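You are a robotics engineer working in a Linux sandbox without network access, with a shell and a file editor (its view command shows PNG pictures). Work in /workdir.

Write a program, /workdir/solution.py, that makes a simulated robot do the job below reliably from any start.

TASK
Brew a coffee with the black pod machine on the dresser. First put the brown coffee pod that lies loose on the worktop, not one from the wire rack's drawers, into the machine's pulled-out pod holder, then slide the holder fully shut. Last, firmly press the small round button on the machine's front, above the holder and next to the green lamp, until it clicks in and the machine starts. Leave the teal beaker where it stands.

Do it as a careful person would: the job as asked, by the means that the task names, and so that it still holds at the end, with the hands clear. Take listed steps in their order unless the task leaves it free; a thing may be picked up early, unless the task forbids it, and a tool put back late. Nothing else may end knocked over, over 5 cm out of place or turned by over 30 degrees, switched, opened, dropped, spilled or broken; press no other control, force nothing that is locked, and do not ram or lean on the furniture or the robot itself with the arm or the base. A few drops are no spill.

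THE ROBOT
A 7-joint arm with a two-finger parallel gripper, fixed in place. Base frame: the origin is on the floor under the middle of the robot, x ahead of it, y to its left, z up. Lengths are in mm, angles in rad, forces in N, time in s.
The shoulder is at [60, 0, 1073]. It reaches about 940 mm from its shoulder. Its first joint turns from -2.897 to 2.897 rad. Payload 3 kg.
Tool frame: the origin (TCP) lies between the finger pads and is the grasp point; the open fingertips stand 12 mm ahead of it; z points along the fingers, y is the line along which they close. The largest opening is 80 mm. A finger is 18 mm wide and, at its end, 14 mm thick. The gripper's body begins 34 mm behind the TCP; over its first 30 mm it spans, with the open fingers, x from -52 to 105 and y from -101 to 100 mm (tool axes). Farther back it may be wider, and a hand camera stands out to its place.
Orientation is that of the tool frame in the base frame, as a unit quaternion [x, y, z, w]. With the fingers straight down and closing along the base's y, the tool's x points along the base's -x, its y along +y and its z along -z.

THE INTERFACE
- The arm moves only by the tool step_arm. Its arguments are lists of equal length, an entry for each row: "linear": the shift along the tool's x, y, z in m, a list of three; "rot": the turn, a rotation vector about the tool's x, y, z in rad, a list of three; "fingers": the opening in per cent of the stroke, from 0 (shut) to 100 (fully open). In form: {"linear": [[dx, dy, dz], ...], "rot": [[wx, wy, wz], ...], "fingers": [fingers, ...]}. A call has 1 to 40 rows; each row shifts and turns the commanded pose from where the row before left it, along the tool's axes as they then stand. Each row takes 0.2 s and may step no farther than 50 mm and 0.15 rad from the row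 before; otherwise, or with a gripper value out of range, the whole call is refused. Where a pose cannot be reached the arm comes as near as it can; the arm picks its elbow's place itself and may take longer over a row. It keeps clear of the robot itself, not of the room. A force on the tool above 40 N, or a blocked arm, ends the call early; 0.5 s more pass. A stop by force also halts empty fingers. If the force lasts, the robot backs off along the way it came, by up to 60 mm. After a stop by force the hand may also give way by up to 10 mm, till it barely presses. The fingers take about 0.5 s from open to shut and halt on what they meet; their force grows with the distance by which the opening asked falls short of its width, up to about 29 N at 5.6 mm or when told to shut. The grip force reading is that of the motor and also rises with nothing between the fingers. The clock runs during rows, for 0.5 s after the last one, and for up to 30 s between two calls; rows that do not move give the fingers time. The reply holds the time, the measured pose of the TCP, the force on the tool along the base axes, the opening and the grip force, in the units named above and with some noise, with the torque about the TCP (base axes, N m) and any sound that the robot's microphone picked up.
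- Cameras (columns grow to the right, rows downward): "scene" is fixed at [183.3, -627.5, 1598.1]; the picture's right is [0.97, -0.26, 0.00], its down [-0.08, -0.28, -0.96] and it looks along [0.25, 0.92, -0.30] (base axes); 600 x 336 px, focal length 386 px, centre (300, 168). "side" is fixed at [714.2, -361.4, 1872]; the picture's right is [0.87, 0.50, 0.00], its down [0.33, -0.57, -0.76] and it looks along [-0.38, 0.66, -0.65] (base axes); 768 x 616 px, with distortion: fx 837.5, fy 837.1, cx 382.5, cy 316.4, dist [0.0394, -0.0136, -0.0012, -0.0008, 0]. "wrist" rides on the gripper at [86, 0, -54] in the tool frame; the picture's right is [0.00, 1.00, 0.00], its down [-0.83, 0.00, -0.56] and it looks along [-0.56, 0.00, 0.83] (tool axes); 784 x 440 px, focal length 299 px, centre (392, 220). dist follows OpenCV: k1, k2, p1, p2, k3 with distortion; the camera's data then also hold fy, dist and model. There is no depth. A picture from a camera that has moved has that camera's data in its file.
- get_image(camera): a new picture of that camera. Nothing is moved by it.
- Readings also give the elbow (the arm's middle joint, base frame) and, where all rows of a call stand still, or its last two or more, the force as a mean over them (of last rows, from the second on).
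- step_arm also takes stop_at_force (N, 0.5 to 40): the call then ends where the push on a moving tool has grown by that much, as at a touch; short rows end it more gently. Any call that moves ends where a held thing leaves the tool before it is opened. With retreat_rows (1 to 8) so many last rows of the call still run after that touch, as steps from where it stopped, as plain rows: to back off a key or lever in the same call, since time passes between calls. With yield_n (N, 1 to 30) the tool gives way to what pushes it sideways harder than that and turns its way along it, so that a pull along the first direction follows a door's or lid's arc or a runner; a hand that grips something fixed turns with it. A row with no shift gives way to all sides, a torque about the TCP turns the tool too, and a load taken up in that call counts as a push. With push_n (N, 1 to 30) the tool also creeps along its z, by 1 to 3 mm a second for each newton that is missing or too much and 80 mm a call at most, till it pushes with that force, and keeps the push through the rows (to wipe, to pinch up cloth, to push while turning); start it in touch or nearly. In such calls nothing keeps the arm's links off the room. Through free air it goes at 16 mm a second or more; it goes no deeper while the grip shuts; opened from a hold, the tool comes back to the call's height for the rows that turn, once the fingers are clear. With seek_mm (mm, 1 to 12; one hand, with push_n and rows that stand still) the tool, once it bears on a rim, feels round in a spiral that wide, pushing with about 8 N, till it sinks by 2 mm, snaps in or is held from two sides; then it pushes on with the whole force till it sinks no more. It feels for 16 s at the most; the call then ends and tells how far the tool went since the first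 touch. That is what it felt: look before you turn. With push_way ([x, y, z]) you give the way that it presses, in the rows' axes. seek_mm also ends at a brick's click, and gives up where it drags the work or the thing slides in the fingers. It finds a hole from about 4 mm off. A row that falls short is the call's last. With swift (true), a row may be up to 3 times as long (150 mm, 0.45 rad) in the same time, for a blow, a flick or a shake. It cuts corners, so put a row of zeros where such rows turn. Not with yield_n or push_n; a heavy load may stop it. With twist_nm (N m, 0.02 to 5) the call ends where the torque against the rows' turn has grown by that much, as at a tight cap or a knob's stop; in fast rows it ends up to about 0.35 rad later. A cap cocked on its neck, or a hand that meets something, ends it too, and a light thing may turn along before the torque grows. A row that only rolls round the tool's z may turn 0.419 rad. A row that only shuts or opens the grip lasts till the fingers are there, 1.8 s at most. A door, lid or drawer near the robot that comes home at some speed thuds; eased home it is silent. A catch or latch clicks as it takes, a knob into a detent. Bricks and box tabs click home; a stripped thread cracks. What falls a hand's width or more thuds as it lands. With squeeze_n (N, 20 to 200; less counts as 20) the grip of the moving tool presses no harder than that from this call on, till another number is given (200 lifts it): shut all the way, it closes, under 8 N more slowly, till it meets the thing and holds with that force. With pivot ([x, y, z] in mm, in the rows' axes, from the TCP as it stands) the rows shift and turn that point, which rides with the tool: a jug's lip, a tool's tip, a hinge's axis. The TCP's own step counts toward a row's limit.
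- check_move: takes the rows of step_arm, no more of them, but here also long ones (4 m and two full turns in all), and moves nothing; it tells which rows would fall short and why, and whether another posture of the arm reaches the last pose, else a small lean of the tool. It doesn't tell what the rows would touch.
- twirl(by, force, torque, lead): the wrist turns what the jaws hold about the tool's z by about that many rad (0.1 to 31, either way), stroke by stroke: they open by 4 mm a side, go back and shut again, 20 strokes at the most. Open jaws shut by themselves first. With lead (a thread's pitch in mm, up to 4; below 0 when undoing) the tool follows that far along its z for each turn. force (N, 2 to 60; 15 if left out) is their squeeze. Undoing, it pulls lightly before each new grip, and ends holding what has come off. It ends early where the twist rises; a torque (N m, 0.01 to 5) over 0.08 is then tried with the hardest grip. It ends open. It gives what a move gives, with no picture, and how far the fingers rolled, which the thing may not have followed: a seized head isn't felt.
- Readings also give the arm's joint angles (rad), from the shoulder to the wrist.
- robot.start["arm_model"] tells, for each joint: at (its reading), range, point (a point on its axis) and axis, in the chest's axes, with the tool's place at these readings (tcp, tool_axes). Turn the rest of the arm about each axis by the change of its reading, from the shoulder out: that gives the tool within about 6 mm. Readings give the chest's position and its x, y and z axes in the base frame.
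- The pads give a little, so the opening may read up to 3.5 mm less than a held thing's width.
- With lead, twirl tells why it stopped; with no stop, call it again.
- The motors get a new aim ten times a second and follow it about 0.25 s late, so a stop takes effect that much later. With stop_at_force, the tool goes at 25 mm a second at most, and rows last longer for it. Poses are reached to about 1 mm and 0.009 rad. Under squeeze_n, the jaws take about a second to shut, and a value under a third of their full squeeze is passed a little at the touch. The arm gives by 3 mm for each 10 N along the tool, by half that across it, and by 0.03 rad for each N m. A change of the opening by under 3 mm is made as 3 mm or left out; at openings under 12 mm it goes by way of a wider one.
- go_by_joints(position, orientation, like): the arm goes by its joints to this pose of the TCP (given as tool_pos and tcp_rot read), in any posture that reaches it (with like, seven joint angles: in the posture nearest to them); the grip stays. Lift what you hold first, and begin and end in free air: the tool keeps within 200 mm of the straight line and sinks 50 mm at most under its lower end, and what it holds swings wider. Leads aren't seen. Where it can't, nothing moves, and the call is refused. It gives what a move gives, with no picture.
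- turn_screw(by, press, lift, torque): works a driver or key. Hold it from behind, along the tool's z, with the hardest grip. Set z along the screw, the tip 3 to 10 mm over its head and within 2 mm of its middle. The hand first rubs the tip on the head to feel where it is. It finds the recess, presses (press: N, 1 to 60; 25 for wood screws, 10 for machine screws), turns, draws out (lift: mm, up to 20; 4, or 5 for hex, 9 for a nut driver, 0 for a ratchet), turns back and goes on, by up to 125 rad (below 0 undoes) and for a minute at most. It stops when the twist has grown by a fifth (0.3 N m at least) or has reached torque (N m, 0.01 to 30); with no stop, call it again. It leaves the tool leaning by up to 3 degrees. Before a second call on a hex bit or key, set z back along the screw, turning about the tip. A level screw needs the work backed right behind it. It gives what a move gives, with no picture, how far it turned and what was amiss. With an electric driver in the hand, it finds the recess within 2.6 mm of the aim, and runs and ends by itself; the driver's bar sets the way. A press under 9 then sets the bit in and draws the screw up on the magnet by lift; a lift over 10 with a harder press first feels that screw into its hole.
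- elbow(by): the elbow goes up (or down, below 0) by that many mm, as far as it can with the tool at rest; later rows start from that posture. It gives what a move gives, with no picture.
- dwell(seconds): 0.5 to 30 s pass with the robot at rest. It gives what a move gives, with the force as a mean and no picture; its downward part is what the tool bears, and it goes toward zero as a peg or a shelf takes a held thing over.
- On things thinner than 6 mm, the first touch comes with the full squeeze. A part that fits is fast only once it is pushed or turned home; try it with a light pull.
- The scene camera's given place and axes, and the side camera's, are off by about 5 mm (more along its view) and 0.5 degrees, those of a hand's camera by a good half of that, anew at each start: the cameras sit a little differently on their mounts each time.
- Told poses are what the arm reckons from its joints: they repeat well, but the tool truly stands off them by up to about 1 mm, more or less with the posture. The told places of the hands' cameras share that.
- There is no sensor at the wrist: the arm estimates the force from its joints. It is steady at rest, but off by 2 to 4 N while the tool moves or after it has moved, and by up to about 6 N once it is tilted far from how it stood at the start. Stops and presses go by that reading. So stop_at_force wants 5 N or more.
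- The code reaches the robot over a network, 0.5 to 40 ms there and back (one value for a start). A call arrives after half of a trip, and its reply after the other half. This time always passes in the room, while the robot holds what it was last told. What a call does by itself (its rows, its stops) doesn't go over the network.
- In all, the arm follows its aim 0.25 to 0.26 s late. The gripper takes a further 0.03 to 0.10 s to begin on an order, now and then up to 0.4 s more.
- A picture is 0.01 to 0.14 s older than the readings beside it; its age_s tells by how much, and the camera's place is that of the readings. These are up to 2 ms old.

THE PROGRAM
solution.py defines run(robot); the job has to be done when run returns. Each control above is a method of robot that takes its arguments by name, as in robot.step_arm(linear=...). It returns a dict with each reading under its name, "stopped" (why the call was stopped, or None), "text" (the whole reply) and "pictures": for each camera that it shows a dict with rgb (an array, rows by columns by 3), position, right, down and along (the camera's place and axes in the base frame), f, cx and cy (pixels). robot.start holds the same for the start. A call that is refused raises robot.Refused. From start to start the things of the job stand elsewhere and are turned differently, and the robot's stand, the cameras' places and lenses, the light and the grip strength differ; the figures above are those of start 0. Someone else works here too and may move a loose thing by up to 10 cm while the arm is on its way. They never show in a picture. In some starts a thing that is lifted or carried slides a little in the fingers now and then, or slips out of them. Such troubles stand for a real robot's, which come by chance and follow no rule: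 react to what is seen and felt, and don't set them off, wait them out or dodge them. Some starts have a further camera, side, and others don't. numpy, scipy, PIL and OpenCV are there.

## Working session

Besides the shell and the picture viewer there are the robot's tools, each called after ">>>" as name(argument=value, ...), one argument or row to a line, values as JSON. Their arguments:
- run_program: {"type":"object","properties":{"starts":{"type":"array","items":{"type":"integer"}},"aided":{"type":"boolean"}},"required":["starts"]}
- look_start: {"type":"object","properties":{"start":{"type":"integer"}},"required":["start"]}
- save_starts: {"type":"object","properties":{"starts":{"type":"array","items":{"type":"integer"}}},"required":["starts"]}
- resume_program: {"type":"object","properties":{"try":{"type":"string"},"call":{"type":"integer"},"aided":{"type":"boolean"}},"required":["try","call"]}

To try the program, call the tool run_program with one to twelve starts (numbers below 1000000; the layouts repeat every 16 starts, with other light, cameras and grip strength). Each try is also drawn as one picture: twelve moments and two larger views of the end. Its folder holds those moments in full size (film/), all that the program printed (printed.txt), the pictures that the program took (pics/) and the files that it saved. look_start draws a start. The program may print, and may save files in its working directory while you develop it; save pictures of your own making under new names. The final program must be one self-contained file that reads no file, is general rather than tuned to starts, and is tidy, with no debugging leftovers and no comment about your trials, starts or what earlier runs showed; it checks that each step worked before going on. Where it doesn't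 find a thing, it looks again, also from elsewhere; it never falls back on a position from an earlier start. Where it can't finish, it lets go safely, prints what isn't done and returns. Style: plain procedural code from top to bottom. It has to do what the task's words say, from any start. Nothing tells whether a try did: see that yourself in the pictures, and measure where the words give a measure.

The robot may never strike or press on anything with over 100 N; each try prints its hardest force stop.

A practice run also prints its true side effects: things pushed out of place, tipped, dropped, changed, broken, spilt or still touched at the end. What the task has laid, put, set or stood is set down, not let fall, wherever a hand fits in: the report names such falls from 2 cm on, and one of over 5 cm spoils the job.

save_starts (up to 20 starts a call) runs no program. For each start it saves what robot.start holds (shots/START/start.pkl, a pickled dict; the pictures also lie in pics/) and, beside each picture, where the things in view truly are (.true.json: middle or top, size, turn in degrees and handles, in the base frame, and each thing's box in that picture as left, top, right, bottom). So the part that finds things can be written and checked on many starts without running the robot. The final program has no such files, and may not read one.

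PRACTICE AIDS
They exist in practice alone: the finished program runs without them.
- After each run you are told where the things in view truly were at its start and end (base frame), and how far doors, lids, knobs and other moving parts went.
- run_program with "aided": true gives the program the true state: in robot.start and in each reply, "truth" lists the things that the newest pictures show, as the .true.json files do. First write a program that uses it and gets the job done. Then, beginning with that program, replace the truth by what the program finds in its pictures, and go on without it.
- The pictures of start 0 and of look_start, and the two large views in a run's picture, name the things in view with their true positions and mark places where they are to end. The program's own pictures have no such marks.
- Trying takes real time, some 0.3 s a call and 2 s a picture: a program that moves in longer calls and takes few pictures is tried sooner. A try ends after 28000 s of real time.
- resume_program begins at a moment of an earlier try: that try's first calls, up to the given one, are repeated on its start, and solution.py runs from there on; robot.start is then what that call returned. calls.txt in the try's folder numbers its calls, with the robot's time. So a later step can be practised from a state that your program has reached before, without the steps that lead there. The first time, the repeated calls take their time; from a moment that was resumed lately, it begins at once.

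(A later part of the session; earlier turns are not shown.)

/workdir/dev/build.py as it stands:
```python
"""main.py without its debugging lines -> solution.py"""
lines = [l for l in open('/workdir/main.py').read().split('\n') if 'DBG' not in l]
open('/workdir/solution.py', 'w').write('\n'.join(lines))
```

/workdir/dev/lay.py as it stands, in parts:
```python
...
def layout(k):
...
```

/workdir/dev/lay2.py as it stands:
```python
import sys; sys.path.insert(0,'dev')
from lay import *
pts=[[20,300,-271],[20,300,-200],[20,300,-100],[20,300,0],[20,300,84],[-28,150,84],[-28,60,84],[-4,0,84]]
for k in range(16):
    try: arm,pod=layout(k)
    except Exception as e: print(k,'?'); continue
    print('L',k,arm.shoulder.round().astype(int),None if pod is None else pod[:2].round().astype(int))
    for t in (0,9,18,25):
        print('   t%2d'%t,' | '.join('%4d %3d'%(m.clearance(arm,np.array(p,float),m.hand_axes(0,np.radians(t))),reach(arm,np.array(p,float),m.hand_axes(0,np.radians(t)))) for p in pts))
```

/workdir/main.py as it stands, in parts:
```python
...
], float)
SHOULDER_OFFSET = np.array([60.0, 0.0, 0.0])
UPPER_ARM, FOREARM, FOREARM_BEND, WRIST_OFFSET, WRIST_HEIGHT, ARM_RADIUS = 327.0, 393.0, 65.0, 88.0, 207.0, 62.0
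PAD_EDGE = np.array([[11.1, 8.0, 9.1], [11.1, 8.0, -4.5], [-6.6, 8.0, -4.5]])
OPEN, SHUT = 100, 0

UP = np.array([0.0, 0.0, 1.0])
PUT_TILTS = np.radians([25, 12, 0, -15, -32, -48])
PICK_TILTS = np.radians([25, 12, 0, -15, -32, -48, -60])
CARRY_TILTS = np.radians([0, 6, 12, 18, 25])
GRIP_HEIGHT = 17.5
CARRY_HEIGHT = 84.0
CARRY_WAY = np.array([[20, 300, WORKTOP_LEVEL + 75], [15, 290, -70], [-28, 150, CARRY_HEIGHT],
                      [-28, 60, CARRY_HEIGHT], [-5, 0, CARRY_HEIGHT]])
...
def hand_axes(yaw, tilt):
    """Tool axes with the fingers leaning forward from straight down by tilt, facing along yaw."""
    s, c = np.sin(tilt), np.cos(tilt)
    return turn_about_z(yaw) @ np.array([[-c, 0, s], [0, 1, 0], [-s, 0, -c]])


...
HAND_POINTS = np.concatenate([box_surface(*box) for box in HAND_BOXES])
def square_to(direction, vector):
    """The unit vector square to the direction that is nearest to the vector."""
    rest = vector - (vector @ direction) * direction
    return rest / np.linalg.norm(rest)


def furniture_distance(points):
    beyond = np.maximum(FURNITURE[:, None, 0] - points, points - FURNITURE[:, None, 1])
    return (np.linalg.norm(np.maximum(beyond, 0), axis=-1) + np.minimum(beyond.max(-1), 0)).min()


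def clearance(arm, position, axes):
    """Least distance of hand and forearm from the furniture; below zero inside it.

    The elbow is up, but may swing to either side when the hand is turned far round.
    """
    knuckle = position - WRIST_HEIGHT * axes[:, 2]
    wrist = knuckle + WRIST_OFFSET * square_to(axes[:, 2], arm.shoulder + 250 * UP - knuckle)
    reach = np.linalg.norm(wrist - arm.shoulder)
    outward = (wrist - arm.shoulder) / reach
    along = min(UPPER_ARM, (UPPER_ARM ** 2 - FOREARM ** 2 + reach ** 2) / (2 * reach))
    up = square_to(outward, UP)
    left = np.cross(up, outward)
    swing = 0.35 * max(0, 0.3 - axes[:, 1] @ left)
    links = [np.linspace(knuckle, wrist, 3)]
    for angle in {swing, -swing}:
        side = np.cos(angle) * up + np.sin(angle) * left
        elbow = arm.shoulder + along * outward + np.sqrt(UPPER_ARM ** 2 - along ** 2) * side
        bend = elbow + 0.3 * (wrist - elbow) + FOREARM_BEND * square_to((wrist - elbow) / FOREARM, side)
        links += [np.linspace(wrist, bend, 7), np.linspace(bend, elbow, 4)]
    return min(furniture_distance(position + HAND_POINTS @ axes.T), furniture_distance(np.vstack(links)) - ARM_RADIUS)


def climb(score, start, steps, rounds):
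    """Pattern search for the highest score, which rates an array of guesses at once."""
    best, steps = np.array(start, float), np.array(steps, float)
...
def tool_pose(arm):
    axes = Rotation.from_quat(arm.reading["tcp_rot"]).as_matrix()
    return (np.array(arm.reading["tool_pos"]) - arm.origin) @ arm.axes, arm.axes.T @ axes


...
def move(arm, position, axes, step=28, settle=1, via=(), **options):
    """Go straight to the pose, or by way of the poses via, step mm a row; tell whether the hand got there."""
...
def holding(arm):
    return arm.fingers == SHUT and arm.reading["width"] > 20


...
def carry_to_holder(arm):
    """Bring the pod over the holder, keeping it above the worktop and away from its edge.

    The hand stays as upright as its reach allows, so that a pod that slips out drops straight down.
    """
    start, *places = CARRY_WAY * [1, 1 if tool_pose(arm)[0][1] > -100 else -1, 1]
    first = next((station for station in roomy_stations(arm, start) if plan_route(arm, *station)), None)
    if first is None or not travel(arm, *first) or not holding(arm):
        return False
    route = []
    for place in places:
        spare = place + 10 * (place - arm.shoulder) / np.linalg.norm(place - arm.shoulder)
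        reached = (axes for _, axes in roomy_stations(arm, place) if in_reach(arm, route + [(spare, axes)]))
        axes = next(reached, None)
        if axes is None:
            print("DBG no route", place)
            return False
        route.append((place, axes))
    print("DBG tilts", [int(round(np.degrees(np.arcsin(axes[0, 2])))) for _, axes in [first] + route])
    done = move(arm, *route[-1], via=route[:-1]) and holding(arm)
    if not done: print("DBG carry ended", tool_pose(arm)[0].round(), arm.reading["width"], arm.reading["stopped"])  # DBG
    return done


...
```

>>> resume_program(
  try="055_start6",
  call=41,
)

```text
start 6: the program ran to its end; ended at 264 s after 343 calls; force stops 0; side effects: none; picture: runs/057_start6/film.png
truly, at the start (base frame, mm): coffee pod middle [640.0, 179.0, 925.0], turned 30.0 degrees; coffee machine holder top [457.0, -75.0, 1256.0], turned 135.0 degrees; pod holder middle [448.0, -66.0, 1268.0], slid to 85.0 (shut 0.0, open 85.0); coffee button middle [465.0, -125.0, 1344.0], slid to -0.0 (shut 0.0, open 3.0)
truly, at the end (base frame, mm): coffee pod middle [453.0, -71.0, 1271.0], turned 61.0 degrees; coffee machine holder top [457.0, -75.0, 1256.0], turned 135.0 degrees; pod holder middle [448.0, -66.0, 1268.0], slid to 84.9 (shut 0.0, open 85.0); coffee button middle [465.0, -125.0, 1344.0], slid to -0.0 (shut 0.0, open 3.0); espresso beaker middle [516.0, -134.0, 1154.0], turned 135.0 degrees; pod coffee machine middle [594.0, -212.0, 1235.0], turned -135.0 degrees; mug middle [662.0, -223.0, 1536.0], turned -129.0 degrees; mug middle [562.0, -319.0, 1536.0], turned -138.0 degrees; coffee pod middle [495.0, -113.0, 1022.0], turned 135.0 degrees; coffee pod middle [445.0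, -163.0, 1022.0], turned 135.0 degrees
truly, parts that move: pod holder slides from 0 (shut) to 85 (open) mm: 85 at the start, 84.9 to 85 on the way, 84.9 at the end; coffee button slides from 0 (shut) to 3 (open) mm: -0 at the start, -0 to -0 on the way, -0 at the end; upper pod drawer slides from 0 (shut) to 200 (open) mm: 0 at the start, 0 to 0 on the way, 0 at the end; tea light drawer slides from 0 (shut) to 205 (open) mm: 0 at the start, 0 to 0 on the way, 0 at the end; battery drawer slides from 0 (shut) to 394 (open) mm: 0 at the start, 0 to 0 on the way, 0 at the end; lower pod drawer slides from 0 (shut) to 200 (open) mm: 0 at the start, 0 to 0 on the way, 0 at the end; clothes peg drawer slides from 0 (shut) to 205 (open) mm: 0 at the start, 0 to 0 on the way, 0 at the end
41.8 -327.1] [-0.77 -0.58  0.26] 0.93
DBG grip [40. 25.  2.] None 4.3 0
DBG pod [   0.9  445.4 -327.1] [-0.77 -0.58  0.26] 1.07 4
DBG width 44.2
DBG put [  -2.  430. -315.] [150. -48.] [ 0.   -0.06  1.  ]
DBG down [-0.   0.2 16.1] 0.0
DBG back [  -2.  430. -280.]
DBG back [  -5.  432. -278.]
DBG back [  -7.  434. -277.]
DBG back [ -10.  436. -273.]
DBG machine [ 39.88 -30.    88.23   0.    -0.63] [0.81 0.79]
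DBG found [ -85.5  480.9 -327.1] [-0.64  0.73  0.26] 0.61
DBG grip [319.  12.  17.] None 7.8 12
DBG pod [ -85.7  484.4 -327.1] [-0.54  0.8   0.26] 0.89 4
DBG width 43.8
DBG put [  -3.  279. -312.] [ 90. -48.] [-0.25 -0.24  0.94]
DBG down [-0.1 -0.4 -0.4] 43.6
DBG back [  -3.  279. -277.]
DBG back [ -33.  351. -276.]
DBG back [ -64.  423. -276.]
DBG back [ -94.  493. -273.]
DBG back [ -94.  493. -221.]
DBG back [-146.  481. -227.]
DBG back [-170.  170.   70.]
DBG machine [ 38.62 -29.84  87.96   0.    -0.26] [0.81 0.8 ]
DBG found [   9.9  289.7 -331. ] [0. 0. 1.] 0.93
DBG grip [30.  0.  0.] None 0.9 0
ARM [  10.  289. -214.] true 30 model 28 elbow [-271.  -80.  103.] wrist [-44. 221.  -7.] [ 0.6  0.3 -0.4  1.8  0.1  1.1  0.4]
ARM [  10.  290. -266.] true 34 model 18 elbow [-267.  -65.   93.] wrist [-46. 222. -58.] [ 0.6  0.3 -0.4  1.9  0.2  1.   0.4]
DBG pod [   9.8  292.3 -331. ] [0. 0. 1.] 1.07 2
ARM [  10.  292. -279.] true 38 model 18 elbow [-268.  -56.   88.] wrist [-45. 225. -72.] [ 0.6  0.4 -0.4  1.9  0.2  0.9  0.3]
ARM [  10.  293. -314.] true 43 model 17 elbow [-265.  -43.   79.] wrist [ -49.  227. -107.] [ 0.6  0.4 -0.4  1.9  0.2  0.9  0.3]
DBG width 44.4
ARM [   9.  293. -268.] true 38 model 19 elbow [-270.  -60.   91.] wrist [-48. 225. -62.] [ 0.6  0.3 -0.4  1.9  0.2  1.   0.3]
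DBG tilts [18, 0, 0, 6, 18]
ARM [-5.  0. 84.] true 31 model 19 elbow [-321. -367.  111.] wrist [-115.  -72.  266.] [ 0.6 -0.7 -0.4  2.  -0.5  1.6  1. ]
DBG held [  4.6   0.  -16.8] -12.9 0.98
ARM [-7. -0. 71.] true 26 model 11 elbow [-323. -373.  108.] wrist [-116.  -74.  254.] [ 0.6 -0.7 -0.4  2.  -0.5  1.6  1. ]
ARM [-7.  1. 55.] true 18 model 1 elbow [-325. -377.  106.] wrist [-114.  -73.  238.] [ 0.6 -0.7 -0.4  2.1 -0.5  1.6  1. ]
ARM [-7. -0. 48.] true 17 model -6 elbow [-326. -380.  104.] wrist [-114.  -74.  231.] [ 0.6 -0.7 -0.4  2.1 -0.6  1.5  1. ]
DBG lowered [-6.8 -0.  47.8] 44.0
ARM [-7.  0. 84.] true 32 model 20 elbow [-326. -366.  111.] wrist [-116.  -73.  266.] [ 0.6 -0.7 -0.4  2.  -0.5  1.6  1. ]
DBG seated [-5.26  0.    0.  ] 0.8
The coffee is brewing.
```

```bash
cd /workdir && cut -c1-200 runs/057_start6/printed.txt | head -50
```

```text
DBG mount [ 1.  -1.4 -4.2] 0.77
DBG mount [-0.1 -0.1 -0.1] 0.78
DBG machine [ 40.69 -30.44  87.9    0.01  -0.56] [0.81 0.77]
DBG found [  73.3  291.9 -331. ] [ 0.  0. -1.] 0.72
DBG grip [140. -60.  95.] None 12.6 0
DBG pod [  72.6  295.1 -331. ] [ 0.  0. -1.] 0.69 4
DBG width 36.4
DBG put [   9.  439. -316.] [-135.   12.] [-0.67 -0.67 -0.31]
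ARM [ -60.  438. -280.] true 41 model 24 elbow [-183.   16.  -24.] wrist [-53. 384. -62.] [ 0.1  0.8  0.5  1.1 -0.2  1.5 -2.6]
DBG down [-0.4 -0.4 -1.1] 36.4
DBG back [   9.  439. -281.]
DBG back [ -60.  439. -281.]
ARM [ -61.  439. -266.] true 43 model 26 elbow [-185.   17.  -23.] wrist [-55. 386. -48.] [ 0.1  0.8  0.5  1.1 -0.2  1.5 -2.6]
DBG back [  -9.  379. -288.]
DBG back [  41.  321. -294.]
DBG machine [ 39.76 -30.19  87.86   0.    -0.96] [0.82 0.78]
DBG found [  -0.2  441.8 -327.1] [-0.77 -0.58  0.26] 0.93
DBG grip [40. 25.  2.] None 4.3 0
DBG pod [   0.9  445.4 -327.1] [-0.77 -0.58  0.26] 1.07 4
DBG width 44.2
DBG put [  -2.  430. -315.] [150. -48.] [ 0.   -0.06  1.  ]
DBG down [-0.   0.2 16.1] 0.0
DBG back [  -2.  430. -280.]
DBG back [  -5.  432. -278.]
DBG back [  -7.  434. -277.]
DBG back [ -10.  436. -273.]
DBG machine [ 39.88 -30.    88.23   0.    -0.63] [0.81 0.79]
DBG found [ -85.5  480.9 -327.1] [-0.64  0.73  0.26] 0.61
DBG grip [319.  12.  17.] None 7.8 12
DBG pod [ -85.7  484.4 -327.1] [-0.54  0.8   0.26] 0.89 4
DBG width 43.8
DBG put [  -3.  279. -312.] [ 90. -48.] [-0.25 -0.24  0.94]
DBG down [-0.1 -0.4 -0.4] 43.6
DBG back [  -3.  279. -277.]
DBG back [ -33.  351. -276.]
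DBG back [ -64.  423. -276.]
DBG back [ -94.  493. -273.]
DBG back [ -94.  493. -221.]
DBG back [-146.  481. -227.]
DBG back [-170.  170.   70.]
DBG machine [ 38.62 -29.84  87.96   0.    -0.26] [0.81 0.8 ]
DBG found [   9.9  289.7 -331. ] [0. 0. 1.] 0.93
DBG grip [30.  0.  0.] None 0.9 0
ARM [  10.  289. -214.] true 30 model 28 elbow [-271.  -80.  103.] wrist [-44. 221.  -7.] [ 0.6  0.3 -0.4  1.8  0.1  1.1  0.4]
ARM [  10.  290. -266.] true 34 model 18 elbow [-267.  -65.   93.] wrist [-46. 222. -58.] [ 0.6  0.3 -0.4  1.9  0.2  1.   0.4]
DBG pod [   9.8  292.3 -331. ] [0. 0. 1.] 1.07 2
ARM [  10.  292. -279.] true 38 model 18 elbow [-268.  -56.   88.] wrist [-45. 225. -72.] [ 0.6  0.4 -0.4  1.9  0.2  0.9  0.3]
ARM [  10.  293. -314.] true 43 model 17 elbow [-265.  -43.   79.] wrist [ -49.  227. -107.] [ 0.6  0.4 -0.4  1.9  0.2  0.9  0.3]
DBG width 44.4
ARM [   9.  293. -268.] true 38 model 19 elbow [-270.  -60.   91.] wrist [-48. 225. -62.] [ 0.6  0.3 -0.4  1.9  0.2  1.   0.3]
```

```bash
cd /workdir && cat > dev/elb.py <<'EOF'
import sys; sys.path.insert(0,'dev')
from lay import *
def elbow_room(arm, position, axes):
    knuckle = position - m.WRIST_HEIGHT * axes[:, 2]
    wrist = knuckle + m.WRIST_OFFSET * m.square_to(axes[:, 2], arm.shoulder + 250 * m.UP - knuckle)
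    reach = np.linalg.norm(wrist - arm.shoulder)
    outward = (wrist - arm.shoulder) / reach
    along = min(m.UPPER_ARM, (m.UPPER_ARM ** 2 - m.FOREARM ** 2 + reach ** 2) / (2 * reach))
    up = m.square_to(outward, m.UP); left = np.cross(up, outward)
    swing = 0.35 * max(0, 0.3 - axes[:, 1] @ left)
    es=[arm.shoulder + along * outward + np.sqrt(m.UPPER_ARM ** 2 - along ** 2) * (np.cos(a) * up + np.sin(a) * left) for a in (swing,-swing)]
    return m.furniture_distance(np.array(es)), es
for k in (0,2,5,6,13,14):
    arm,pod=layout(k)
    print('L',k,'pick',round(elbow_room(arm,pod+[0,0,17.5],m.hand_axes(0.5,0))[0]),'S0',round(elbow_room(arm,m.CARRY_WAY[0],m.hand_axes(0,0))[0]))
    for x,y in ((0,280),(0,350),(0,430),(-60,430)):
        print('   ',x,y,' '.join('%3d/%3d'%(m.clearance(arm,np.array([x,y,-290.]),m.hand_axes(np.radians(yaw),np.radians(t))),elbow_room(arm,np.array([x,y,-290.]),m.hand_axes(np.radians(yaw),np.radians(t)))[0]) for yaw,t in ((30,0),(30,25),(-135,12),(-90,12),(150,-48),(90,-48),(140,-60))))
arm,pod=layout(6)
print(elbow_room(arm,np.array([-60,438,-280.]),m.hand_axes(np.radians(-135),np.radians(12))))
EOF
python3 dev/elb.py
```

```text
L 0 pick 414 S0 431
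    0 280  37/436  24/459  26/350  16/410  79/395  17/413  72/382
    0 350  42/435  63/456  14/330  16/390  98/372  35/416  90/371
    0 430  53/429  63/446  40/308  50/364  77/360  18/425  70/380
    -60 430 104/460 122/479  88/331  98/383 136/389  78/437 128/405
L 2 pick 200 S0 173
    0 280   6/188  24/223 -49/132 -29/138  79/206  17/210  72/213
    0 350  28/163  47/196  13/184  16/193  98/211  35/219  90/259
    0 430  53/201  63/181  28/196  44/205  77/257  18/228  70/267
    -60 430  86/216 101/203  53/210  69/219 136/275  78/241 128/289
L 5 pick 233 S0 214
    0 280  37/227  24/259 -18/155   7/169  79/238  17/235  72/252
    0 350  42/210  63/239  10/154  16/165  98/237  35/247  90/252
    0 430  53/204  63/226  40/221  50/231  77/257  18/259  70/301
    -60 430 104/225 122/252  88/235  98/223 136/271  78/274 128/321
L 6 pick 191 S0 173
    0 280  15/187  24/217 -49/107 -34/113  79/192  17/140  72/197
    0 350  40/158  51/187 -36/ 76 -19/ 87  98/186  35/190  90/193
    0 430  53/143  63/168   9/105  24/113  77/188  18/200  70/244
    -60 430  81/168 101/192  16/104  32/114 136/212  78/219 128/242
L 13 pick 203 S0 184
    0 280  19/198  24/232 -44/133 -21/142  79/213  17/214  72/223
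    0 350  42/176  60/206 -13/133   5/140  98/211  35/224  90/234
    0 430  53/205  63/192  40/200  50/209  77/261  18/234  70/274
    -60 430  93/194 113/217  69/213  85/223 136/280  78/247 128/295
L 14 pick 227 S0 224
    0 280  37/235  24/272  26/237  16/222  79/262  17/275  72/281
    0 350  42/252  63/253  14/249  16/258  98/306  35/285  90/322
    0 430  53/266  63/282  40/262  50/271  77/317  18/295  70/332
    -60 430 104/279 122/272  88/275  98/284 136/335  78/308 128/349
(np.float64(109.02549105996499), [array([-262.42840847,   51.53770424,  -28.48658721]), array([-177.26989615,   14.31823847,  -28.48658721])])
```

```bash
cd /workdir && python3 - <<'EOF'
s=open('main.py').read()
def rep(a,b):
    global s
    assert s.count(a)==1,(s.count(a),a)
    s=s.replace(a,b)
rep("UPPER_ARM, FOREARM, FOREARM_BEND, WRIST_OFFSET, WRIST_HEIGHT, ARM_RADIUS = 327.0, 393.0, 65.0, 88.0, 207.0, 62.0\n","")
rep("SHOULDER_OFFSET = np.array([60.0, 0.0, 0.0])\n","")
rep("OPEN, SHUT = 100, 0\n","""OPEN, SHUT = 100, 0

# The arm.
SHOULDER_OFFSET = np.array([60.0, 0.0, 0.0])
UPPER_ARM, FOREARM, FOREARM_BEND, WRIST_OFFSET, WRIST_HEIGHT = 327.0, 393.0, 65.0, 88.0, 207.0
ARM_RADIUS, ELBOW_RADIUS = 62.0, 100.0
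""")
rep('"""Least distance of hand and forearm from the furniture; below zero inside it.','"""Least distance of hand, forearm and elbow from the furniture; below zero inside it.')
rep("    links = [np.linspace(knuckle, wrist, 3)]\n","    links, elbows = [np.linspace(knuckle, wrist, 3)], []\n")
rep("""np.linspace(bend, elbow, 4)]
    return min(furniture_distance(position + HAND_POINTS @ axes.T), furniture_distance(np.vstack(links)) - ARM_RADIUS)
""","""np.linspace(bend, elbow, 4)]
        elbows.append(elbow)
    return min(furniture_distance(position + HAND_POINTS @ axes.T),
               furniture_distance(np.vstack(links)) - ARM_RADIUS,
               furniture_distance(np.array(elbows)) - ELBOW_RADIUS)
""")
rep("""    done = move(arm, *route[-1], via=route[:-1]) and holding(arm)
    if not done: print("DBG carry ended", tool_pose(arm)[0].round(), arm.reading["width"], arm.reading["stopped"])  # DBG
    return done
""","""    return move(arm, *route[-1], via=route[:-1]) and holding(arm)
""")
open('main.py','w').write(s)
EOF
python3 dev/build.py && python3 -c "import solution" && awk 'length>120' solution.py | wc -l; grep -c DBG solution.py; python3 -m pyflakes solution.py 2>&1 | head; cp solution.py dev/good_v8.py; python3 dev/lay2.py | head -5; sed -n '/^def roomy_stations/,/^def pull_holder_out/p' solution.py
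```

```text
0
0
python3.13: No module named pyflakes
L 0 [-433  288 -183] [  7 246]
   t 0   49 384 |   64 412 |   72 466 |   72 534 |   72 598 |   40 583 |   15 605 |    4 639
   t 9   59 349 |   64 376 |   89 432 |   89 501 |   89 566 |   46 553 |   25 577 |   11 611
   t18   64 316 |   64 341 |   98 396 |   98 466 |   98 533 |   52 522 |   30 547 |   19 582
   t25   64 293 |   64 315 |  105 369 |  105 439 |  105 506 |   57 496 |   29 523 |   26 559
def roomy_stations(arm, place):
    """The hand's poses at this place that keep the arm well clear of the furniture, the most upright first."""
    stations = [(place, hand_axes(0, tilt)) for tilt in CARRY_TILTS]
    room = min(38, clearance(arm, *stations[-1]) - 8)
    return [station for station in stations if clearance(arm, *station) >= room]


def carry_to_holder(arm):
    """Bring the pod over the holder, keeping it above the worktop and away from its edge.

    The hand stays as upright as its reach allows, so that a pod that slips out drops straight down.
    """
    start, *places = CARRY_WAY * [1, 1 if tool_pose(arm)[0][1] > -100 else -1, 1]
    first = next((station for station in roomy_stations(arm, start) if plan_route(arm, *station)), None)
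    if first is None or not travel(arm, *first) or not holding(arm):
        return False
    route = []
    for place in places:
        spare = place + 10 * (place - arm.shoulder) / np.linalg.norm(place - arm.shoulder)
        reached = (axes for _, axes in roomy_stations(arm, place) if in_reach(arm, route + [(spare, axes)]))
        axes = next(reached, None)
        if axes is None:
            return False
        route.append((place, axes))
    return move(arm, *route[-1], via=route[:-1]) and holding(arm)


def set_in_holder(arm):
    """Lower the pod until the fingers rest on the holder's walls, and let go."""
    position, axes = tool_pose(arm)
    pod = see_held_pod(arm)
    lid_ahead = 0 if pod is None else (pod.centre + POD_HEIGHT / 2 * pod.axis - position)[0]
    x = min(0, arm.slide - 5 - np.clip(lid_ahead, -8, 8))
    on_walls = HOLDER_DEPTH - (HAND_POINTS @ axes[2]).min()
    move(arm, [x, 0, on_walls + 25], axes, step=10)
    for goal, step in ((on_walls + 8, 4), (on_walls - 3, 1), (on_walls - 3, 1)):
        if holding(arm) and tool_pose(arm)[0][2] > on_walls + 3.5:
            move(arm, [x, 0, goal], axes, step=step, stop_at_force=5)
    if holding(arm) and tool_pose(arm)[0][2] < on_walls + 5:
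        set_fingers(arm, 70)
    move(arm, [x, 0, CARRY_HEIGHT], axes, step=10)


def pull_holder_out(arm):
```

>>> run_program(
  starts=[5008,5009,5010,5011,5012,5013,5014,5015,5016,5017,5018,5019],
)

```text
start 5008: the program ran to its end; ended at 86 s after 74 calls; force stops 0; side effects: none; picture: runs/058_start5008/film.png
truly, at the start (base frame, mm): coffee pod middle [401.0, 282.0, 925.0], turned 118.0 degrees; coffee machine holder top [570.0, 103.0, 1256.0], turned -135.0 degrees; pod holder middle [561.0, 94.0, 1268.0], slid to 85.0 (shut 0.0, open 85.0); coffee button middle [620.0, 111.0, 1344.0], slid to -0.0 (shut 0.0, open 3.0)
truly, at the end (base frame, mm): coffee pod middle [633.0, 166.0, 1271.0], turned -142.0 degrees; coffee machine holder top [630.0, 163.0, 1256.0], turned -135.0 degrees; pod holder middle [621.0, 155.0, 1268.0], slid to 0.0 (shut 0.0, open 85.0); coffee button middle [621.0, 111.0, 1344.0], slid to -0.0 (shut 0.0, open 3.0); espresso beaker middle [629.0, 163.0, 1154.0], turned -135.0 degrees; pod coffee machine middle [707.0, 240.0, 1235.0], turned -45.0 degrees; mug middle [718.0, 308.0, 1536.0], turned -39.0 degrees; coffee pod middle [608.0, 141.0, 1022.0], turned -135.0 degrees; coffee pod middle [658.0, 92.0, 1022.0], turned -135.0 degrees
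truly, parts that move: pod holder slides from 0 (shut) to 85 (open) mm: 85 at the start, -0 to 85 on the way, 0 at the end; coffee button slides from 0 (shut) to 3 (open) mm: -0 at the start, -0 to 3 on the way, -0 at the end; right china cupboard door turns from 0 (shut) to 100 (open) degrees: 0 at the start, 0 to 0 on the way, 0 at the end; upper pod drawer slides from 0 (shut) to 200 (open) mm: 0 at the start, 0 to 0 on the way, 0 at the end; tea light drawer slides from 0 (shut) to 205 (open) mm: 0 at the start, 0 to 0 on the way, 0 at the end; lower pod drawer slides from 0 (shut) to 200 (open) mm: 0 at the start, 0 to 0 on the way, 0 at the end; battery drawer slides from 0 (shut) to 394 (open) mm: 0 at the start, 0 to 0 on the way, 0 at the end
The coffee is brewing.

start 5009: the program ran to its end; ended at 82 s after 70 calls; force stops 0; side effects: none; picture: runs/058_start5009/film.png
truly, at the start (base frame, mm): coffee pod middle [617.0, 444.0, 925.0], turned -134.0 degrees; coffee machine holder top [676.0, -30.0, 1256.0], turned 180.0 degrees; pod holder middle [664.0, -30.0, 1268.0], slid to 85.0 (shut 0.0, open 85.0); coffee button middle [717.0, -60.0, 1344.0], slid to -0.0 (shut 0.0, open 3.0)
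truly, at the end (base frame, mm): coffee pod middle [761.0, -29.0, 1271.0], turned -156.0 degrees; coffee machine holder top [761.0, -30.0, 1256.0], turned 180.0 degrees; pod holder middle [749.0, -30.0, 1268.0], slid to 0.0 (shut 0.0, open 85.0); coffee button middle [718.0, -60.0, 1344.0], slid to -0.0 (shut 0.0, open 3.0); espresso beaker middle [760.0, -30.0, 1154.0], turned 180.0 degrees; pod coffee machine middle [870.0, -30.0, 1235.0], turned -90.0 degrees; mug middle [926.0, 10.0, 1536.0], turned -84.0 degrees; mug middle [923.0, -129.0, 1536.0], turned -93.0 degrees; coffee pod middle [730.0, -30.0, 1022.0], turned 180.0 degrees; coffee pod middle [730.0, -100.0, 1022.0], turned 180.0 degrees
truly, parts that move: pod holder slides from 0 (shut) to 85 (open) mm: 85 at the start, -0 to 85 on the way, 0 at the end; coffee button slides from 0 (shut) to 3 (open) mm: -0 at the start, -0 to 3 on the way, -0 at the end; upper pod drawer slides from 0 (shut) to 200 (open) mm: 0 at the start, 0 to 0 on the way, 0 at the end; battery drawer slides from 0 (shut) to 394 (open) mm: 0 at the start, 0 to 0 on the way, 0 at the end; clothes peg drawer slides from 0 (shut) to 205 (open) mm: 0 at the start, 0 to 0 on the way, 0 at the end; tea light drawer slides from 0 (shut) to 205 (open) mm: 0 at the start, 0 to 0 on the way, 0 at the end; lower pod drawer slides from 0 (shut) to 200 (open) mm: 0 at the start, 0 to 0 on the way, 0 at the end
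The coffee is brewing.

start 5010: the program ran to its end; ended at 85 s after 71 calls; force stops 0; side effects: none; picture: runs/058_start5010/film.png
truly, at the start (base frame, mm): coffee pod middle [318.0, 722.0, 925.0], turned 69.0 degrees; coffee machine holder top [426.0, 320.0, 1256.0], turned 180.0 degrees; pod holder middle [414.0, 320.0, 1268.0], slid to 85.0 (shut 0.0, open 85.0); coffee button middle [468.0, 290.0, 1344.0], slid to -0.0 (shut 0.0, open 3.0); mug middle [675.0, 84.0, 1536.0], turned -86.0 degrees; mug middle [673.0, 221.0, 1536.0], turned -93.0 degrees; mug middle [675.0, 81.0, 1766.0], turned -86.0 degrees
truly, at the end (base frame, mm): coffee pod middle [519.0, 317.0, 1271.0], turned 37.0 degrees; coffee machine holder top [511.0, 320.0, 1256.0], turned 180.0 degrees; pod holder middle [499.0, 320.0, 1268.0], slid to 0.0 (shut 0.0, open 85.0); coffee button middle [468.0, 290.0, 1344.0], slid to -0.0 (shut 0.0, open 3.0); espresso beaker middle [510.0, 320.0, 1154.0], turned 180.0 degrees; pod coffee machine middle [620.0, 320.0, 1235.0], turned -90.0 degrees; mug middle [676.0, 360.0, 1536.0], turned -84.0 degrees; mug middle [673.0, 221.0, 1536.0], turned -93.0 degrees; coffee pod middle [480.0, 320.0, 1022.0], turned 180.0 degrees; coffee pod middle [480.0, 250.0, 1022.0], turned 180.0 degrees
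truly, parts that move: pod holder slides from 0 (shut) to 85 (open) mm: 85 at the start, -0 to 85 on the way, 0 at the end; coffee button slides from 0 (shut) to 3 (open) mm: -0 at the start, -0 to 3 on the way, -0 at the end; upper pod drawer slides from 0 (shut) to 200 (open) mm: 0 at the start, 0 to 0 on the way, 0 at the end; battery drawer slides from 0 (shut) to 394 (open) mm: 0 at the start, 0 to 0 on the way, 0 at the end; tea light drawer slides from 0 (shut) to 205 (open) mm: 0 at the start, 0 to 0 on the way, 0 at the end; clothes peg drawer slides from 0 (shut) to 205 (open) mm: 0 at the start, 0 to 0 on the way, 0 at the end
The coffee is brewing.

start 5011: the program ran to its end; ended at 79 s after 72 calls; force stops 0; side effects: none; picture: runs/058_start5011/film.png
truly, at the start (base frame, mm): coffee pod middle [652.0, 304.0, 925.0], turned -119.0 degrees; coffee machine holder top [726.0, 20.0, 1256.0], turned 180.0 degrees; pod holder middle [714.0, 20.0, 1268.0], slid to 85.0 (shut 0.0, open 85.0); coffee button middle [767.0, -10.0, 1344.0], slid to -0.0 (shut 0.0, open 3.0)
truly, at the end (base frame, mm): coffee pod middle [813.0, 19.0, 1271.0], turned -125.0 degrees; coffee machine holder top [811.0, 20.0, 1256.0], turned -180.0 degrees; pod holder middle [799.0, 20.0, 1268.0], slid to 0.0 (shut 0.0, open 85.0); coffee button middle [768.0, -10.0, 1344.0], slid to -0.0 (shut 0.0, open 3.0); espresso beaker middle [810.0, 20.0, 1154.0], turned -180.0 degrees; pod coffee machine middle [920.0, 20.0, 1235.0], turned -90.0 degrees; mug middle [976.0, 60.0, 1536.0], turned -84.0 degrees; mug middle [973.0, -78.0, 1536.0], turned -93.0 degrees; coffee pod middle [780.0, 20.0, 1022.0], turned -180.0 degrees; coffee pod middle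 [780.0, -50.0, 1022.0], turned -180.0 degrees
truly, parts that move: pod holder slides from 0 (shut) to 85 (open) mm: 85 at the start, -0 to 85 on the way, 0 at the end; coffee button slides from 0 (shut) to 3 (open) mm: -0 at the start, -0 to 3 on the way, -0 at the end; upper pod drawer slides from 0 (shut) to 200 (open) mm: 0 at the start, 0 to 0 on the way, 0 at the end; tea light drawer slides from 0 (shut) to 205 (open) mm: 0 at the start, 0 to 0 on the way, 0 at the end; battery drawer slides from 0 (shut) to 394 (open) mm: 0 at the start, 0 to 0 on the way, 0 at the end; lower pod drawer slides from 0 (shut) to 200 (open) mm: 0 at the start, 0 to 0 on the way, 0 at the end
The coffee is brewing.

start 5012: the program ran to its end; ended at 84 s after 74 calls; force stops 0; side effects: none; picture: runs/058_start5012/film.png
truly, at the start (base frame, mm): coffee pod middle [419.0, 368.0, 925.0], turned 162.0 degrees; coffee machine holder top [711.0, 174.0, 1256.0], turned -135.0 degrees; pod holder middle [703.0, 165.0, 1268.0], slid to 85.0 (shut 0.0, open 85.0); coffee button middle [762.0, 182.0, 1344.0], slid to -0.0 (shut 0.0, open 3.0)
truly, at the end (base frame, mm): coffee pod middle [766.0, 229.0, 1271.0], turned 163.0 degrees; coffee machine holder top [772.0, 234.0, 1256.0], turned -135.0 degrees; pod holder middle [763.0, 225.0, 1268.0], slid to 0.0 (shut 0.0, open 85.0); coffee button middle [762.0, 182.0, 1344.0], slid to -0.0 (shut 0.0, open 3.0); espresso beaker middle [771.0, 233.0, 1154.0], turned -135.0 degrees; pod coffee machine middle [849.0, 311.0, 1235.0], turned -45.0 degrees; mug middle [860.0, 379.0, 1536.0], turned -39.0 degrees; mug middle [956.0, 279.0, 1536.0], turned -48.0 degrees; coffee pod middle [750.0,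 212.0, 1022.0], turned -135.0 degrees; coffee pod middle [799.0, 163.0, 1022.0], turned -135.0 degrees
truly, parts that move: pod holder slides from 0 (shut) to 85 (open) mm: 85 at the start, -0 to 85 on the way, 0 at the end; coffee button slides from 0 (shut) to 3 (open) mm: -0 at the start, -0 to 3 on the way, -0 at the end; right china cupboard door turns from 0 (shut) to 100 (open) degrees: 0 at the start, 0 to 0 on the way, 0 at the end; upper pod drawer slides from 0 (shut) to 200 (open) mm: 0 at the start, 0 to 0 on the way, 0 at the end; tea light drawer slides from 0 (shut) to 205 (open) mm: 0 at the start, 0 to 0 on the way, 0 at the end; battery drawer slides from 0 (shut) to 394 (open) mm: 0 at the start, 0 to 0 on the way, 0 at the end; clothes peg drawer slides from 0 (shut) to 205 (open) mm: 0 at the start, 0 to 0 on the way, 0 at the end; lower pod drawer slides from 0 (shut) to 200 (open) mm: 0 at the start, 0 to 0 on the way, 0 at the end
The coffee is brewing.

start 5013: the program ran to its end; ended at 84 s after 101 calls; force stops 0; side effects: none; picture: runs/058_start5013/film.png
truly, at the start (base frame, mm): coffee pod middle [831.0, 216.0, 925.0], turned -130.0 degrees; coffee machine holder top [528.0, -146.0, 1256.0], turned 135.0 degrees; pod holder middle [519.0, -137.0, 1268.0], slid to 85.0 (shut 0.0, open 85.0); coffee button middle [536.0, -196.0, 1344.0], slid to -0.0 (shut 0.0, open 3.0)
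truly, at the end (base frame, mm): coffee pod middle [587.0, -201.0, 1271.0], turned -177.0 degrees; coffee machine holder top [588.0, -206.0, 1256.0], turned 135.0 degrees; pod holder middle [579.0, -197.0, 1268.0], slid to 0.0 (shut 0.0, open 85.0); coffee button middle [536.0, -196.0, 1344.0], slid to -0.0 (shut 0.0, open 3.0); espresso beaker middle [587.0, -205.0, 1154.0], turned 135.0 degrees; pod coffee machine middle [665.0, -283.0, 1235.0], turned -135.0 degrees; mug middle [633.0, -390.0, 1536.0], turned -138.0 degrees; coffee pod middle [566.0, -184.0, 1022.0], turned 135.0 degrees; coffee pod middle [516.0, -233.0, 1022.0], turned 135.0 degrees
truly, parts that move: pod holder slides from 0 (shut) to 85 (open) mm: 85 at the start, -0 to 85 on the way, 0 at the end; coffee button slides from 0 (shut) to 3 (open) mm: -0 at the start, -0 to 3 on the way, -0 at the end; upper pod drawer slides from 0 (shut) to 200 (open) mm: 0 at the start, 0 to 0 on the way, 0 at the end; battery drawer slides from 0 (shut) to 394 (open) mm: 0 at the start, 0 to 0 on the way, 0 at the end; clothes peg drawer slides from 0 (shut) to 205 (open) mm: 0 at the start, 0 to 0 on the way, 0 at the end; tea light drawer slides from 0 (shut) to 205 (open) mm: 0 at the start, 0 to 0 on the way, 0 at the end
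The coffee is brewing.

start 5014: the program ran to its end; ended at 83 s after 73 calls; force stops 0; side effects: none; picture: runs/058_start5014/film.png
truly, at the start (base frame, mm): coffee pod middle [640.0, 179.0, 925.0], turned 30.0 degrees; coffee machine holder top [457.0, -75.0, 1256.0], turned 135.0 degrees; pod holder middle [448.0, -66.0, 1268.0], slid to 85.0 (shut 0.0, open 85.0); coffee button middle [465.0, -126.0, 1344.0], slid to -0.0 (shut 0.0, open 3.0); pod coffee machine middle [594.0, -212.0, 1235.0], turned -135.0 degrees; mug middle [562.0, -319.0, 1536.0], turned -138.0 degrees; mug middle [662.0, -223.0, 1536.0], turned -129.0 degrees; espresso beaker middle [516.0, -134.0, 1154.0], turned 135.0 degrees; mug middle [466.0, -418.0, 1536.0], turned -131.0 degrees
truly, at the end (base frame, mm): coffee pod middle [518.0, -137.0, 1271.0], turned 12.0 degrees; coffee machine holder top [517.0, -135.0, 1256.0], turned 135.0 degrees; pod holder middle [508.0, -126.0, 1268.0], slid to 0.0 (shut 0.0, open 85.0); coffee button middle [465.0, -126.0, 1344.0], slid to -0.0 (shut 0.0, open 3.0); espresso beaker middle [516.0, -134.0, 1154.0], turned 135.0 degrees; pod coffee machine middle [594.0, -212.0, 1235.0], turned -135.0 degrees; mug middle [662.0, -223.0, 1536.0], turned -129.0 degrees; mug middle [562.0, -319.0, 1536.0], turned -138.0 degrees; coffee pod middle [495.0, -113.0, 1022.0], turned 135.0 degrees; coffee pod middle [445.0, -163.0, 1022.0], turned 135.0 degrees
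truly, parts that move: pod holder slides from 0 (shut) to 85 (open) mm: 85 at the start, -0 to 85 on the way, 0 at the end; coffee button slides from 0 (shut) to 3 (open) mm: -0 at the start, -0 to 3 on the way, -0 at the end; upper pod drawer slides from 0 (shut) to 200 (open) mm: 0 at the start, 0 to 0 on the way, 0 at the end; tea light drawer slides from 0 (shut) to 205 (open) mm: 0 at the start, 0 to 0 on the way, 0 at the end; battery drawer slides from 0 (shut) to 394 (open) mm: 0 at the start, 0 to 0 on the way, 0 at the end
The coffee is brewing.

start 5015: the program ran to its end; ended at 81 s after 72 calls; force stops 0; side effects: none; picture: runs/058_start5015/film.png
truly, at the start (base frame, mm): coffee pod middle [658.0, 83.0, 925.0], turned 46.0 degrees; coffee machine holder top [626.0, -280.0, 1256.0], turned 180.0 degrees; pod holder middle [614.0, -280.0, 1268.0], slid to 85.0 (shut 0.0, open 85.0); coffee button middle [667.0, -310.0, 1344.0], slid to -0.0 (shut 0.0, open 3.0)
truly, at the end (base frame, mm): coffee pod middle [708.0, -282.0, 1271.0], turned 47.0 degrees; coffee machine holder top [711.0, -280.0, 1256.0], turned -180.0 degrees; pod holder middle [699.0, -280.0, 1268.0], slid to 0.0 (shut 0.0, open 85.0); coffee button middle [668.0, -310.0, 1344.0], slid to -0.0 (shut 0.0, open 3.0); espresso beaker middle [710.0, -280.0, 1154.0], turned -180.0 degrees; pod coffee machine middle [820.0, -280.0, 1235.0], turned -90.0 degrees; mug middle [876.0, -240.0, 1536.0], turned -84.0 degrees; mug middle [873.0, -378.0, 1536.0], turned -93.0 degrees; coffee pod middle [680.0, -280.0, 1022.0], turned -180.0 degrees; coffee pod middle [680.0, -350.0, 1022.0], turned -180.0 degrees
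truly, parts that move: pod holder slides from 0 (shut) to 85 (open) mm: 85 at the start, -0 to 85 on the way, 0 at the end; coffee button slides from 0 (shut) to 3 (open) mm: -0 at the start, -0 to 3 on the way, -0 at the end; upper pod drawer slides from 0 (shut) to 200 (open) mm: 0 at the start, 0 to 0 on the way, 0 at the end; tea light drawer slides from 0 (shut) to 205 (open) mm: 0 at the start, 0 to 0 on the way, 0 at the end; battery drawer slides from 0 (shut) to 394 (open) mm: 0 at the start, 0 to 0 on the way, 0 at the end; clothes peg drawer slides from 0 (shut) to 205 (open) mm: 0 at the start, 0 to 0 on the way, 0 at the end; lower pod drawer slides from 0 (shut) to 200 (open) mm: 0 at the start, 0 to 0 on the way, 0 at the end
The coffee is brewing.

start 5016: the program ran to its end; ended at 124 s after 121 calls; force stops 0; side effects: none; picture: runs/058_start5016/film.png
truly, at the start (base frame, mm): coffee pod middle [142.0, 763.0, 925.0], turned 166.0 degrees; coffee machine holder top [499.0, 457.0, 1256.0], turned -135.0 degrees; pod holder middle [490.0, 448.0, 1268.0], slid to 85.0 (shut 0.0, open 85.0); coffee button middle [550.0, 465.0, 1344.0], slid to -0.0 (shut 0.0, open 3.0)
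truly, at the end (base frame, mm): coffee pod middle [557.0, 512.0, 1271.0], turned 148.0 degrees; coffee machine holder top [559.0, 517.0, 1256.0], turned -135.0 degrees; pod holder middle [551.0, 508.0, 1268.0], slid to 0.0 (shut 0.0, open 85.0); coffee button middle [550.0, 465.0, 1344.0], slid to -0.0 (shut 0.0, open 3.0); espresso beaker middle [559.0, 516.0, 1154.0], turned -135.0 degrees; pod coffee machine middle [636.0, 594.0, 1235.0], turned -45.0 degrees; mug middle [648.0, 662.0, 1536.0], turned -39.0 degrees; mug middle [743.0, 562.0, 1536.0], turned -48.0 degrees; coffee pod middle [537.0, 495.0, 1022.0], turned -135.0 degrees; coffee pod middle [587.0, 445.0, 1022.0], turned -135.0 degrees
truly, parts that move: pod holder slides from 0 (shut) to 85 (open) mm: 85 at the start, -0 to 85 on the way, 0 at the end; coffee button slides from 0 (shut) to 3 (open) mm: -0 at the start, -0 to 3 on the way, -0 at the end; upper pod drawer slides from 0 (shut) to 200 (open) mm: 0 at the start, 0 to 0 on the way, 0 at the end; battery drawer slides from 0 (shut) to 394 (open) mm: 0 at the start, 0 to 0 on the way, 0 at the end; clothes peg drawer slides from 0 (shut) to 205 (open) mm: 0 at the start, 0 to 0 on the way, 0 at the end; tea light drawer slides from 0 (shut) to 205 (open) mm: 0 at the start, 0 to 0 on the way, 0 at the end; lower pod drawer slides from 0 (shut) to 200 (open) mm: 0 at the start, 0 to 0 on the way, 0 at the end
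The coffee is brewing.

start 5017: the program ran to its end; ended at 109 s after 115 calls; force stops 0; side effects: none; picture: runs/058_start5017/film.png
truly, at the start (base frame, mm): coffee pod middle [781.0, -238.0, 925.0], turned 70.0 degrees; coffee machine holder top [527.0, -499.0, 1256.0], turned 135.0 degrees; pod holder middle [519.0, -490.0, 1268.0], slid to 85.0 (shut 0.0, open 85.0); coffee button middle [536.0, -550.0, 1344.0], slid to -0.0 (shut 0.0, open 3.0)
truly, at the end (base frame, mm): coffee pod middle [584.0, -558.0, 1271.0], turned 79.0 degrees; coffee machine holder top [588.0, -560.0, 1256.0], turned 135.0 degrees; pod holder middle [579.0, -551.0, 1268.0], slid to 0.0 (shut 0.0, open 85.0); coffee button middle [536.0, -550.0, 1344.0], slid to -0.0 (shut 0.0, open 3.0); espresso beaker middle [587.0, -559.0, 1154.0], turned 135.0 degrees; pod coffee machine middle [665.0, -637.0, 1235.0], turned -135.0 degrees; mug middle [732.0, -648.0, 1536.0], turned -129.0 degrees; mug middle [633.0, -743.0, 1536.0], turned -138.0 degrees; coffee pod middle [566.0, -537.0, 1022.0], turned 135.0 degrees; coffee pod middle [516.0, -587.0, 1022.0], turned 135.0 degrees
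truly, parts that move: pod holder slides from 0 (shut) to 85 (open) mm: 85 at the start, -0 to 85 on the way, 0 at the end; coffee button slides from 0 (shut) to 3 (open) mm: -0 at the start, -0 to 3 on the way, -0 at the end; upper pod drawer slides from 0 (shut) to 200 (open) mm: 0 at the start, 0 to 0 on the way, 0 at the end; tea light drawer slides from 0 (shut) to 205 (open) mm: 0 at the start, 0 to 0 on the way, 0 at the end; battery drawer slides from 0 (shut) to 394 (open) mm: 0 at the start, 0 to 0 on the way, 0 at the end; clothes peg drawer slides from 0 (shut) to 205 (open) mm: 0 at the start, 0 to 0 on the way, 0 at the end; lower pod drawer slides from 0 (shut) to 200 (open) mm: 0 at the start, 0 to 0 on the way, 0 at the end
The coffee is brewing.

start 5018: the program ran to its end; ended at 80 s after 72 calls; force stops 0; side effects: none; picture: runs/058_start5018/film.png
truly, at the start (base frame, mm): coffee pod middle [739.0, 284.0, 925.0], turned 151.0 degrees; coffee machine holder top [726.0, -30.0, 1256.0], turned 180.0 degrees; pod holder middle [714.0, -30.0, 1268.0], slid to 85.0 (shut 0.0, open 85.0); coffee button middle [767.0, -60.0, 1344.0], slid to -0.0 (shut 0.0, open 3.0)
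truly, at the end (base frame, mm): coffee pod middle [809.0, -27.0, 1271.0], turned 175.0 degrees; coffee machine holder top [811.0, -30.0, 1256.0], turned 180.0 degrees; pod holder middle [799.0, -30.0, 1268.0], slid to 0.0 (shut 0.0, open 85.0); coffee button middle [768.0, -60.0, 1344.0], slid to -0.0 (shut 0.0, open 3.0); espresso beaker middle [810.0, -30.0, 1154.0], turned 180.0 degrees; pod coffee machine middle [920.0, -30.0, 1235.0], turned -90.0 degrees; mug middle [976.0, 10.0, 1536.0], turned -84.0 degrees; mug middle [973.0, -129.0, 1536.0], turned -93.0 degrees; coffee pod middle [780.0, -30.0, 1022.0], turned 180.0 degrees; coffee pod middle [780.0, -100.0, 1022.0], turned 180.0 degrees
truly, parts that move: pod holder slides from 0 (shut) to 85 (open) mm: 85 at the start, -0 to 85 on the way, 0 at the end; coffee button slides from 0 (shut) to 3 (open) mm: -0 at the start, -0 to 3 on the way, -0 at the end; tea light drawer slides from 0 (shut) to 205 (open) mm: 0 at the start, 0 to 0 on the way, 0 at the end; battery drawer slides from 0 (shut) to 394 (open) mm: 0 at the start, 0 to 0 on the way, 0 at the end; upper pod drawer slides from 0 (shut) to 200 (open) mm: 0 at the start, 0 to 0 on the way, 0 at the end
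The coffee is brewing.

start 5019: the program ran to its end; ended at 85 s after 74 calls; force stops 0; side effects: none; picture: runs/058_start5019/film.png
truly, at the start (base frame, mm): coffee pod middle [158.0, 506.0, 925.0], turned -166.0 degrees; coffee machine holder top [570.0, 245.0, 1256.0], turned -135.0 degrees; pod holder middle [561.0, 236.0, 1268.0], slid to 85.0 (shut 0.0, open 85.0); coffee button middle [620.0, 253.0, 1344.0], slid to -0.0 (shut 0.0, open 3.0)
truly, at the end (base frame, mm): coffee pod middle [627.0, 301.0, 1271.0], turned 173.0 degrees; coffee machine holder top [630.0, 305.0, 1256.0], turned -135.0 degrees; pod holder middle [621.0, 296.0, 1268.0], slid to 0.0 (shut 0.0, open 85.0); coffee button middle [621.0, 253.0, 1344.0], slid to -0.0 (shut 0.0, open 3.0); espresso beaker middle [629.0, 304.0, 1154.0], turned -135.0 degrees; pod coffee machine middle [707.0, 382.0, 1235.0], turned -45.0 degrees; mug middle [718.0, 450.0, 1536.0], turned -39.0 degrees; mug middle [814.0, 350.0, 1536.0], turned -48.0 degrees; coffee pod middle [608.0, 283.0, 1022.0], turned -135.0 degrees; coffee pod middle [658.0, 233.0, 1022.0], turned -135.0 degrees
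truly, parts that move: pod holder slides from 0 (shut) to 85 (open) mm: 85 at the start, -0 to 85 on the way, 0 at the end; coffee button slides from 0 (shut) to 3 (open) mm: -0 at the start, -0 to 3 on the way, -0 at the end; upper pod drawer slides from 0 (shut) to 200 (open) mm: 0 at the start, 0 to 0 on the way, 0 at the end; battery drawer slides from 0 (shut) to 394 (open) mm: 0 at the start, 0 to 0 on the way, 0 at the end; clothes peg drawer slides from 0 (shut) to 205 (open) mm: 0 at the start, 0 to 0 on the way, 0 at the end; tea light drawer slides from 0 (shut) to 205 (open) mm: 0 at the start, 0 to 0 on the way, 0 at the end
The coffee is brewing.
```

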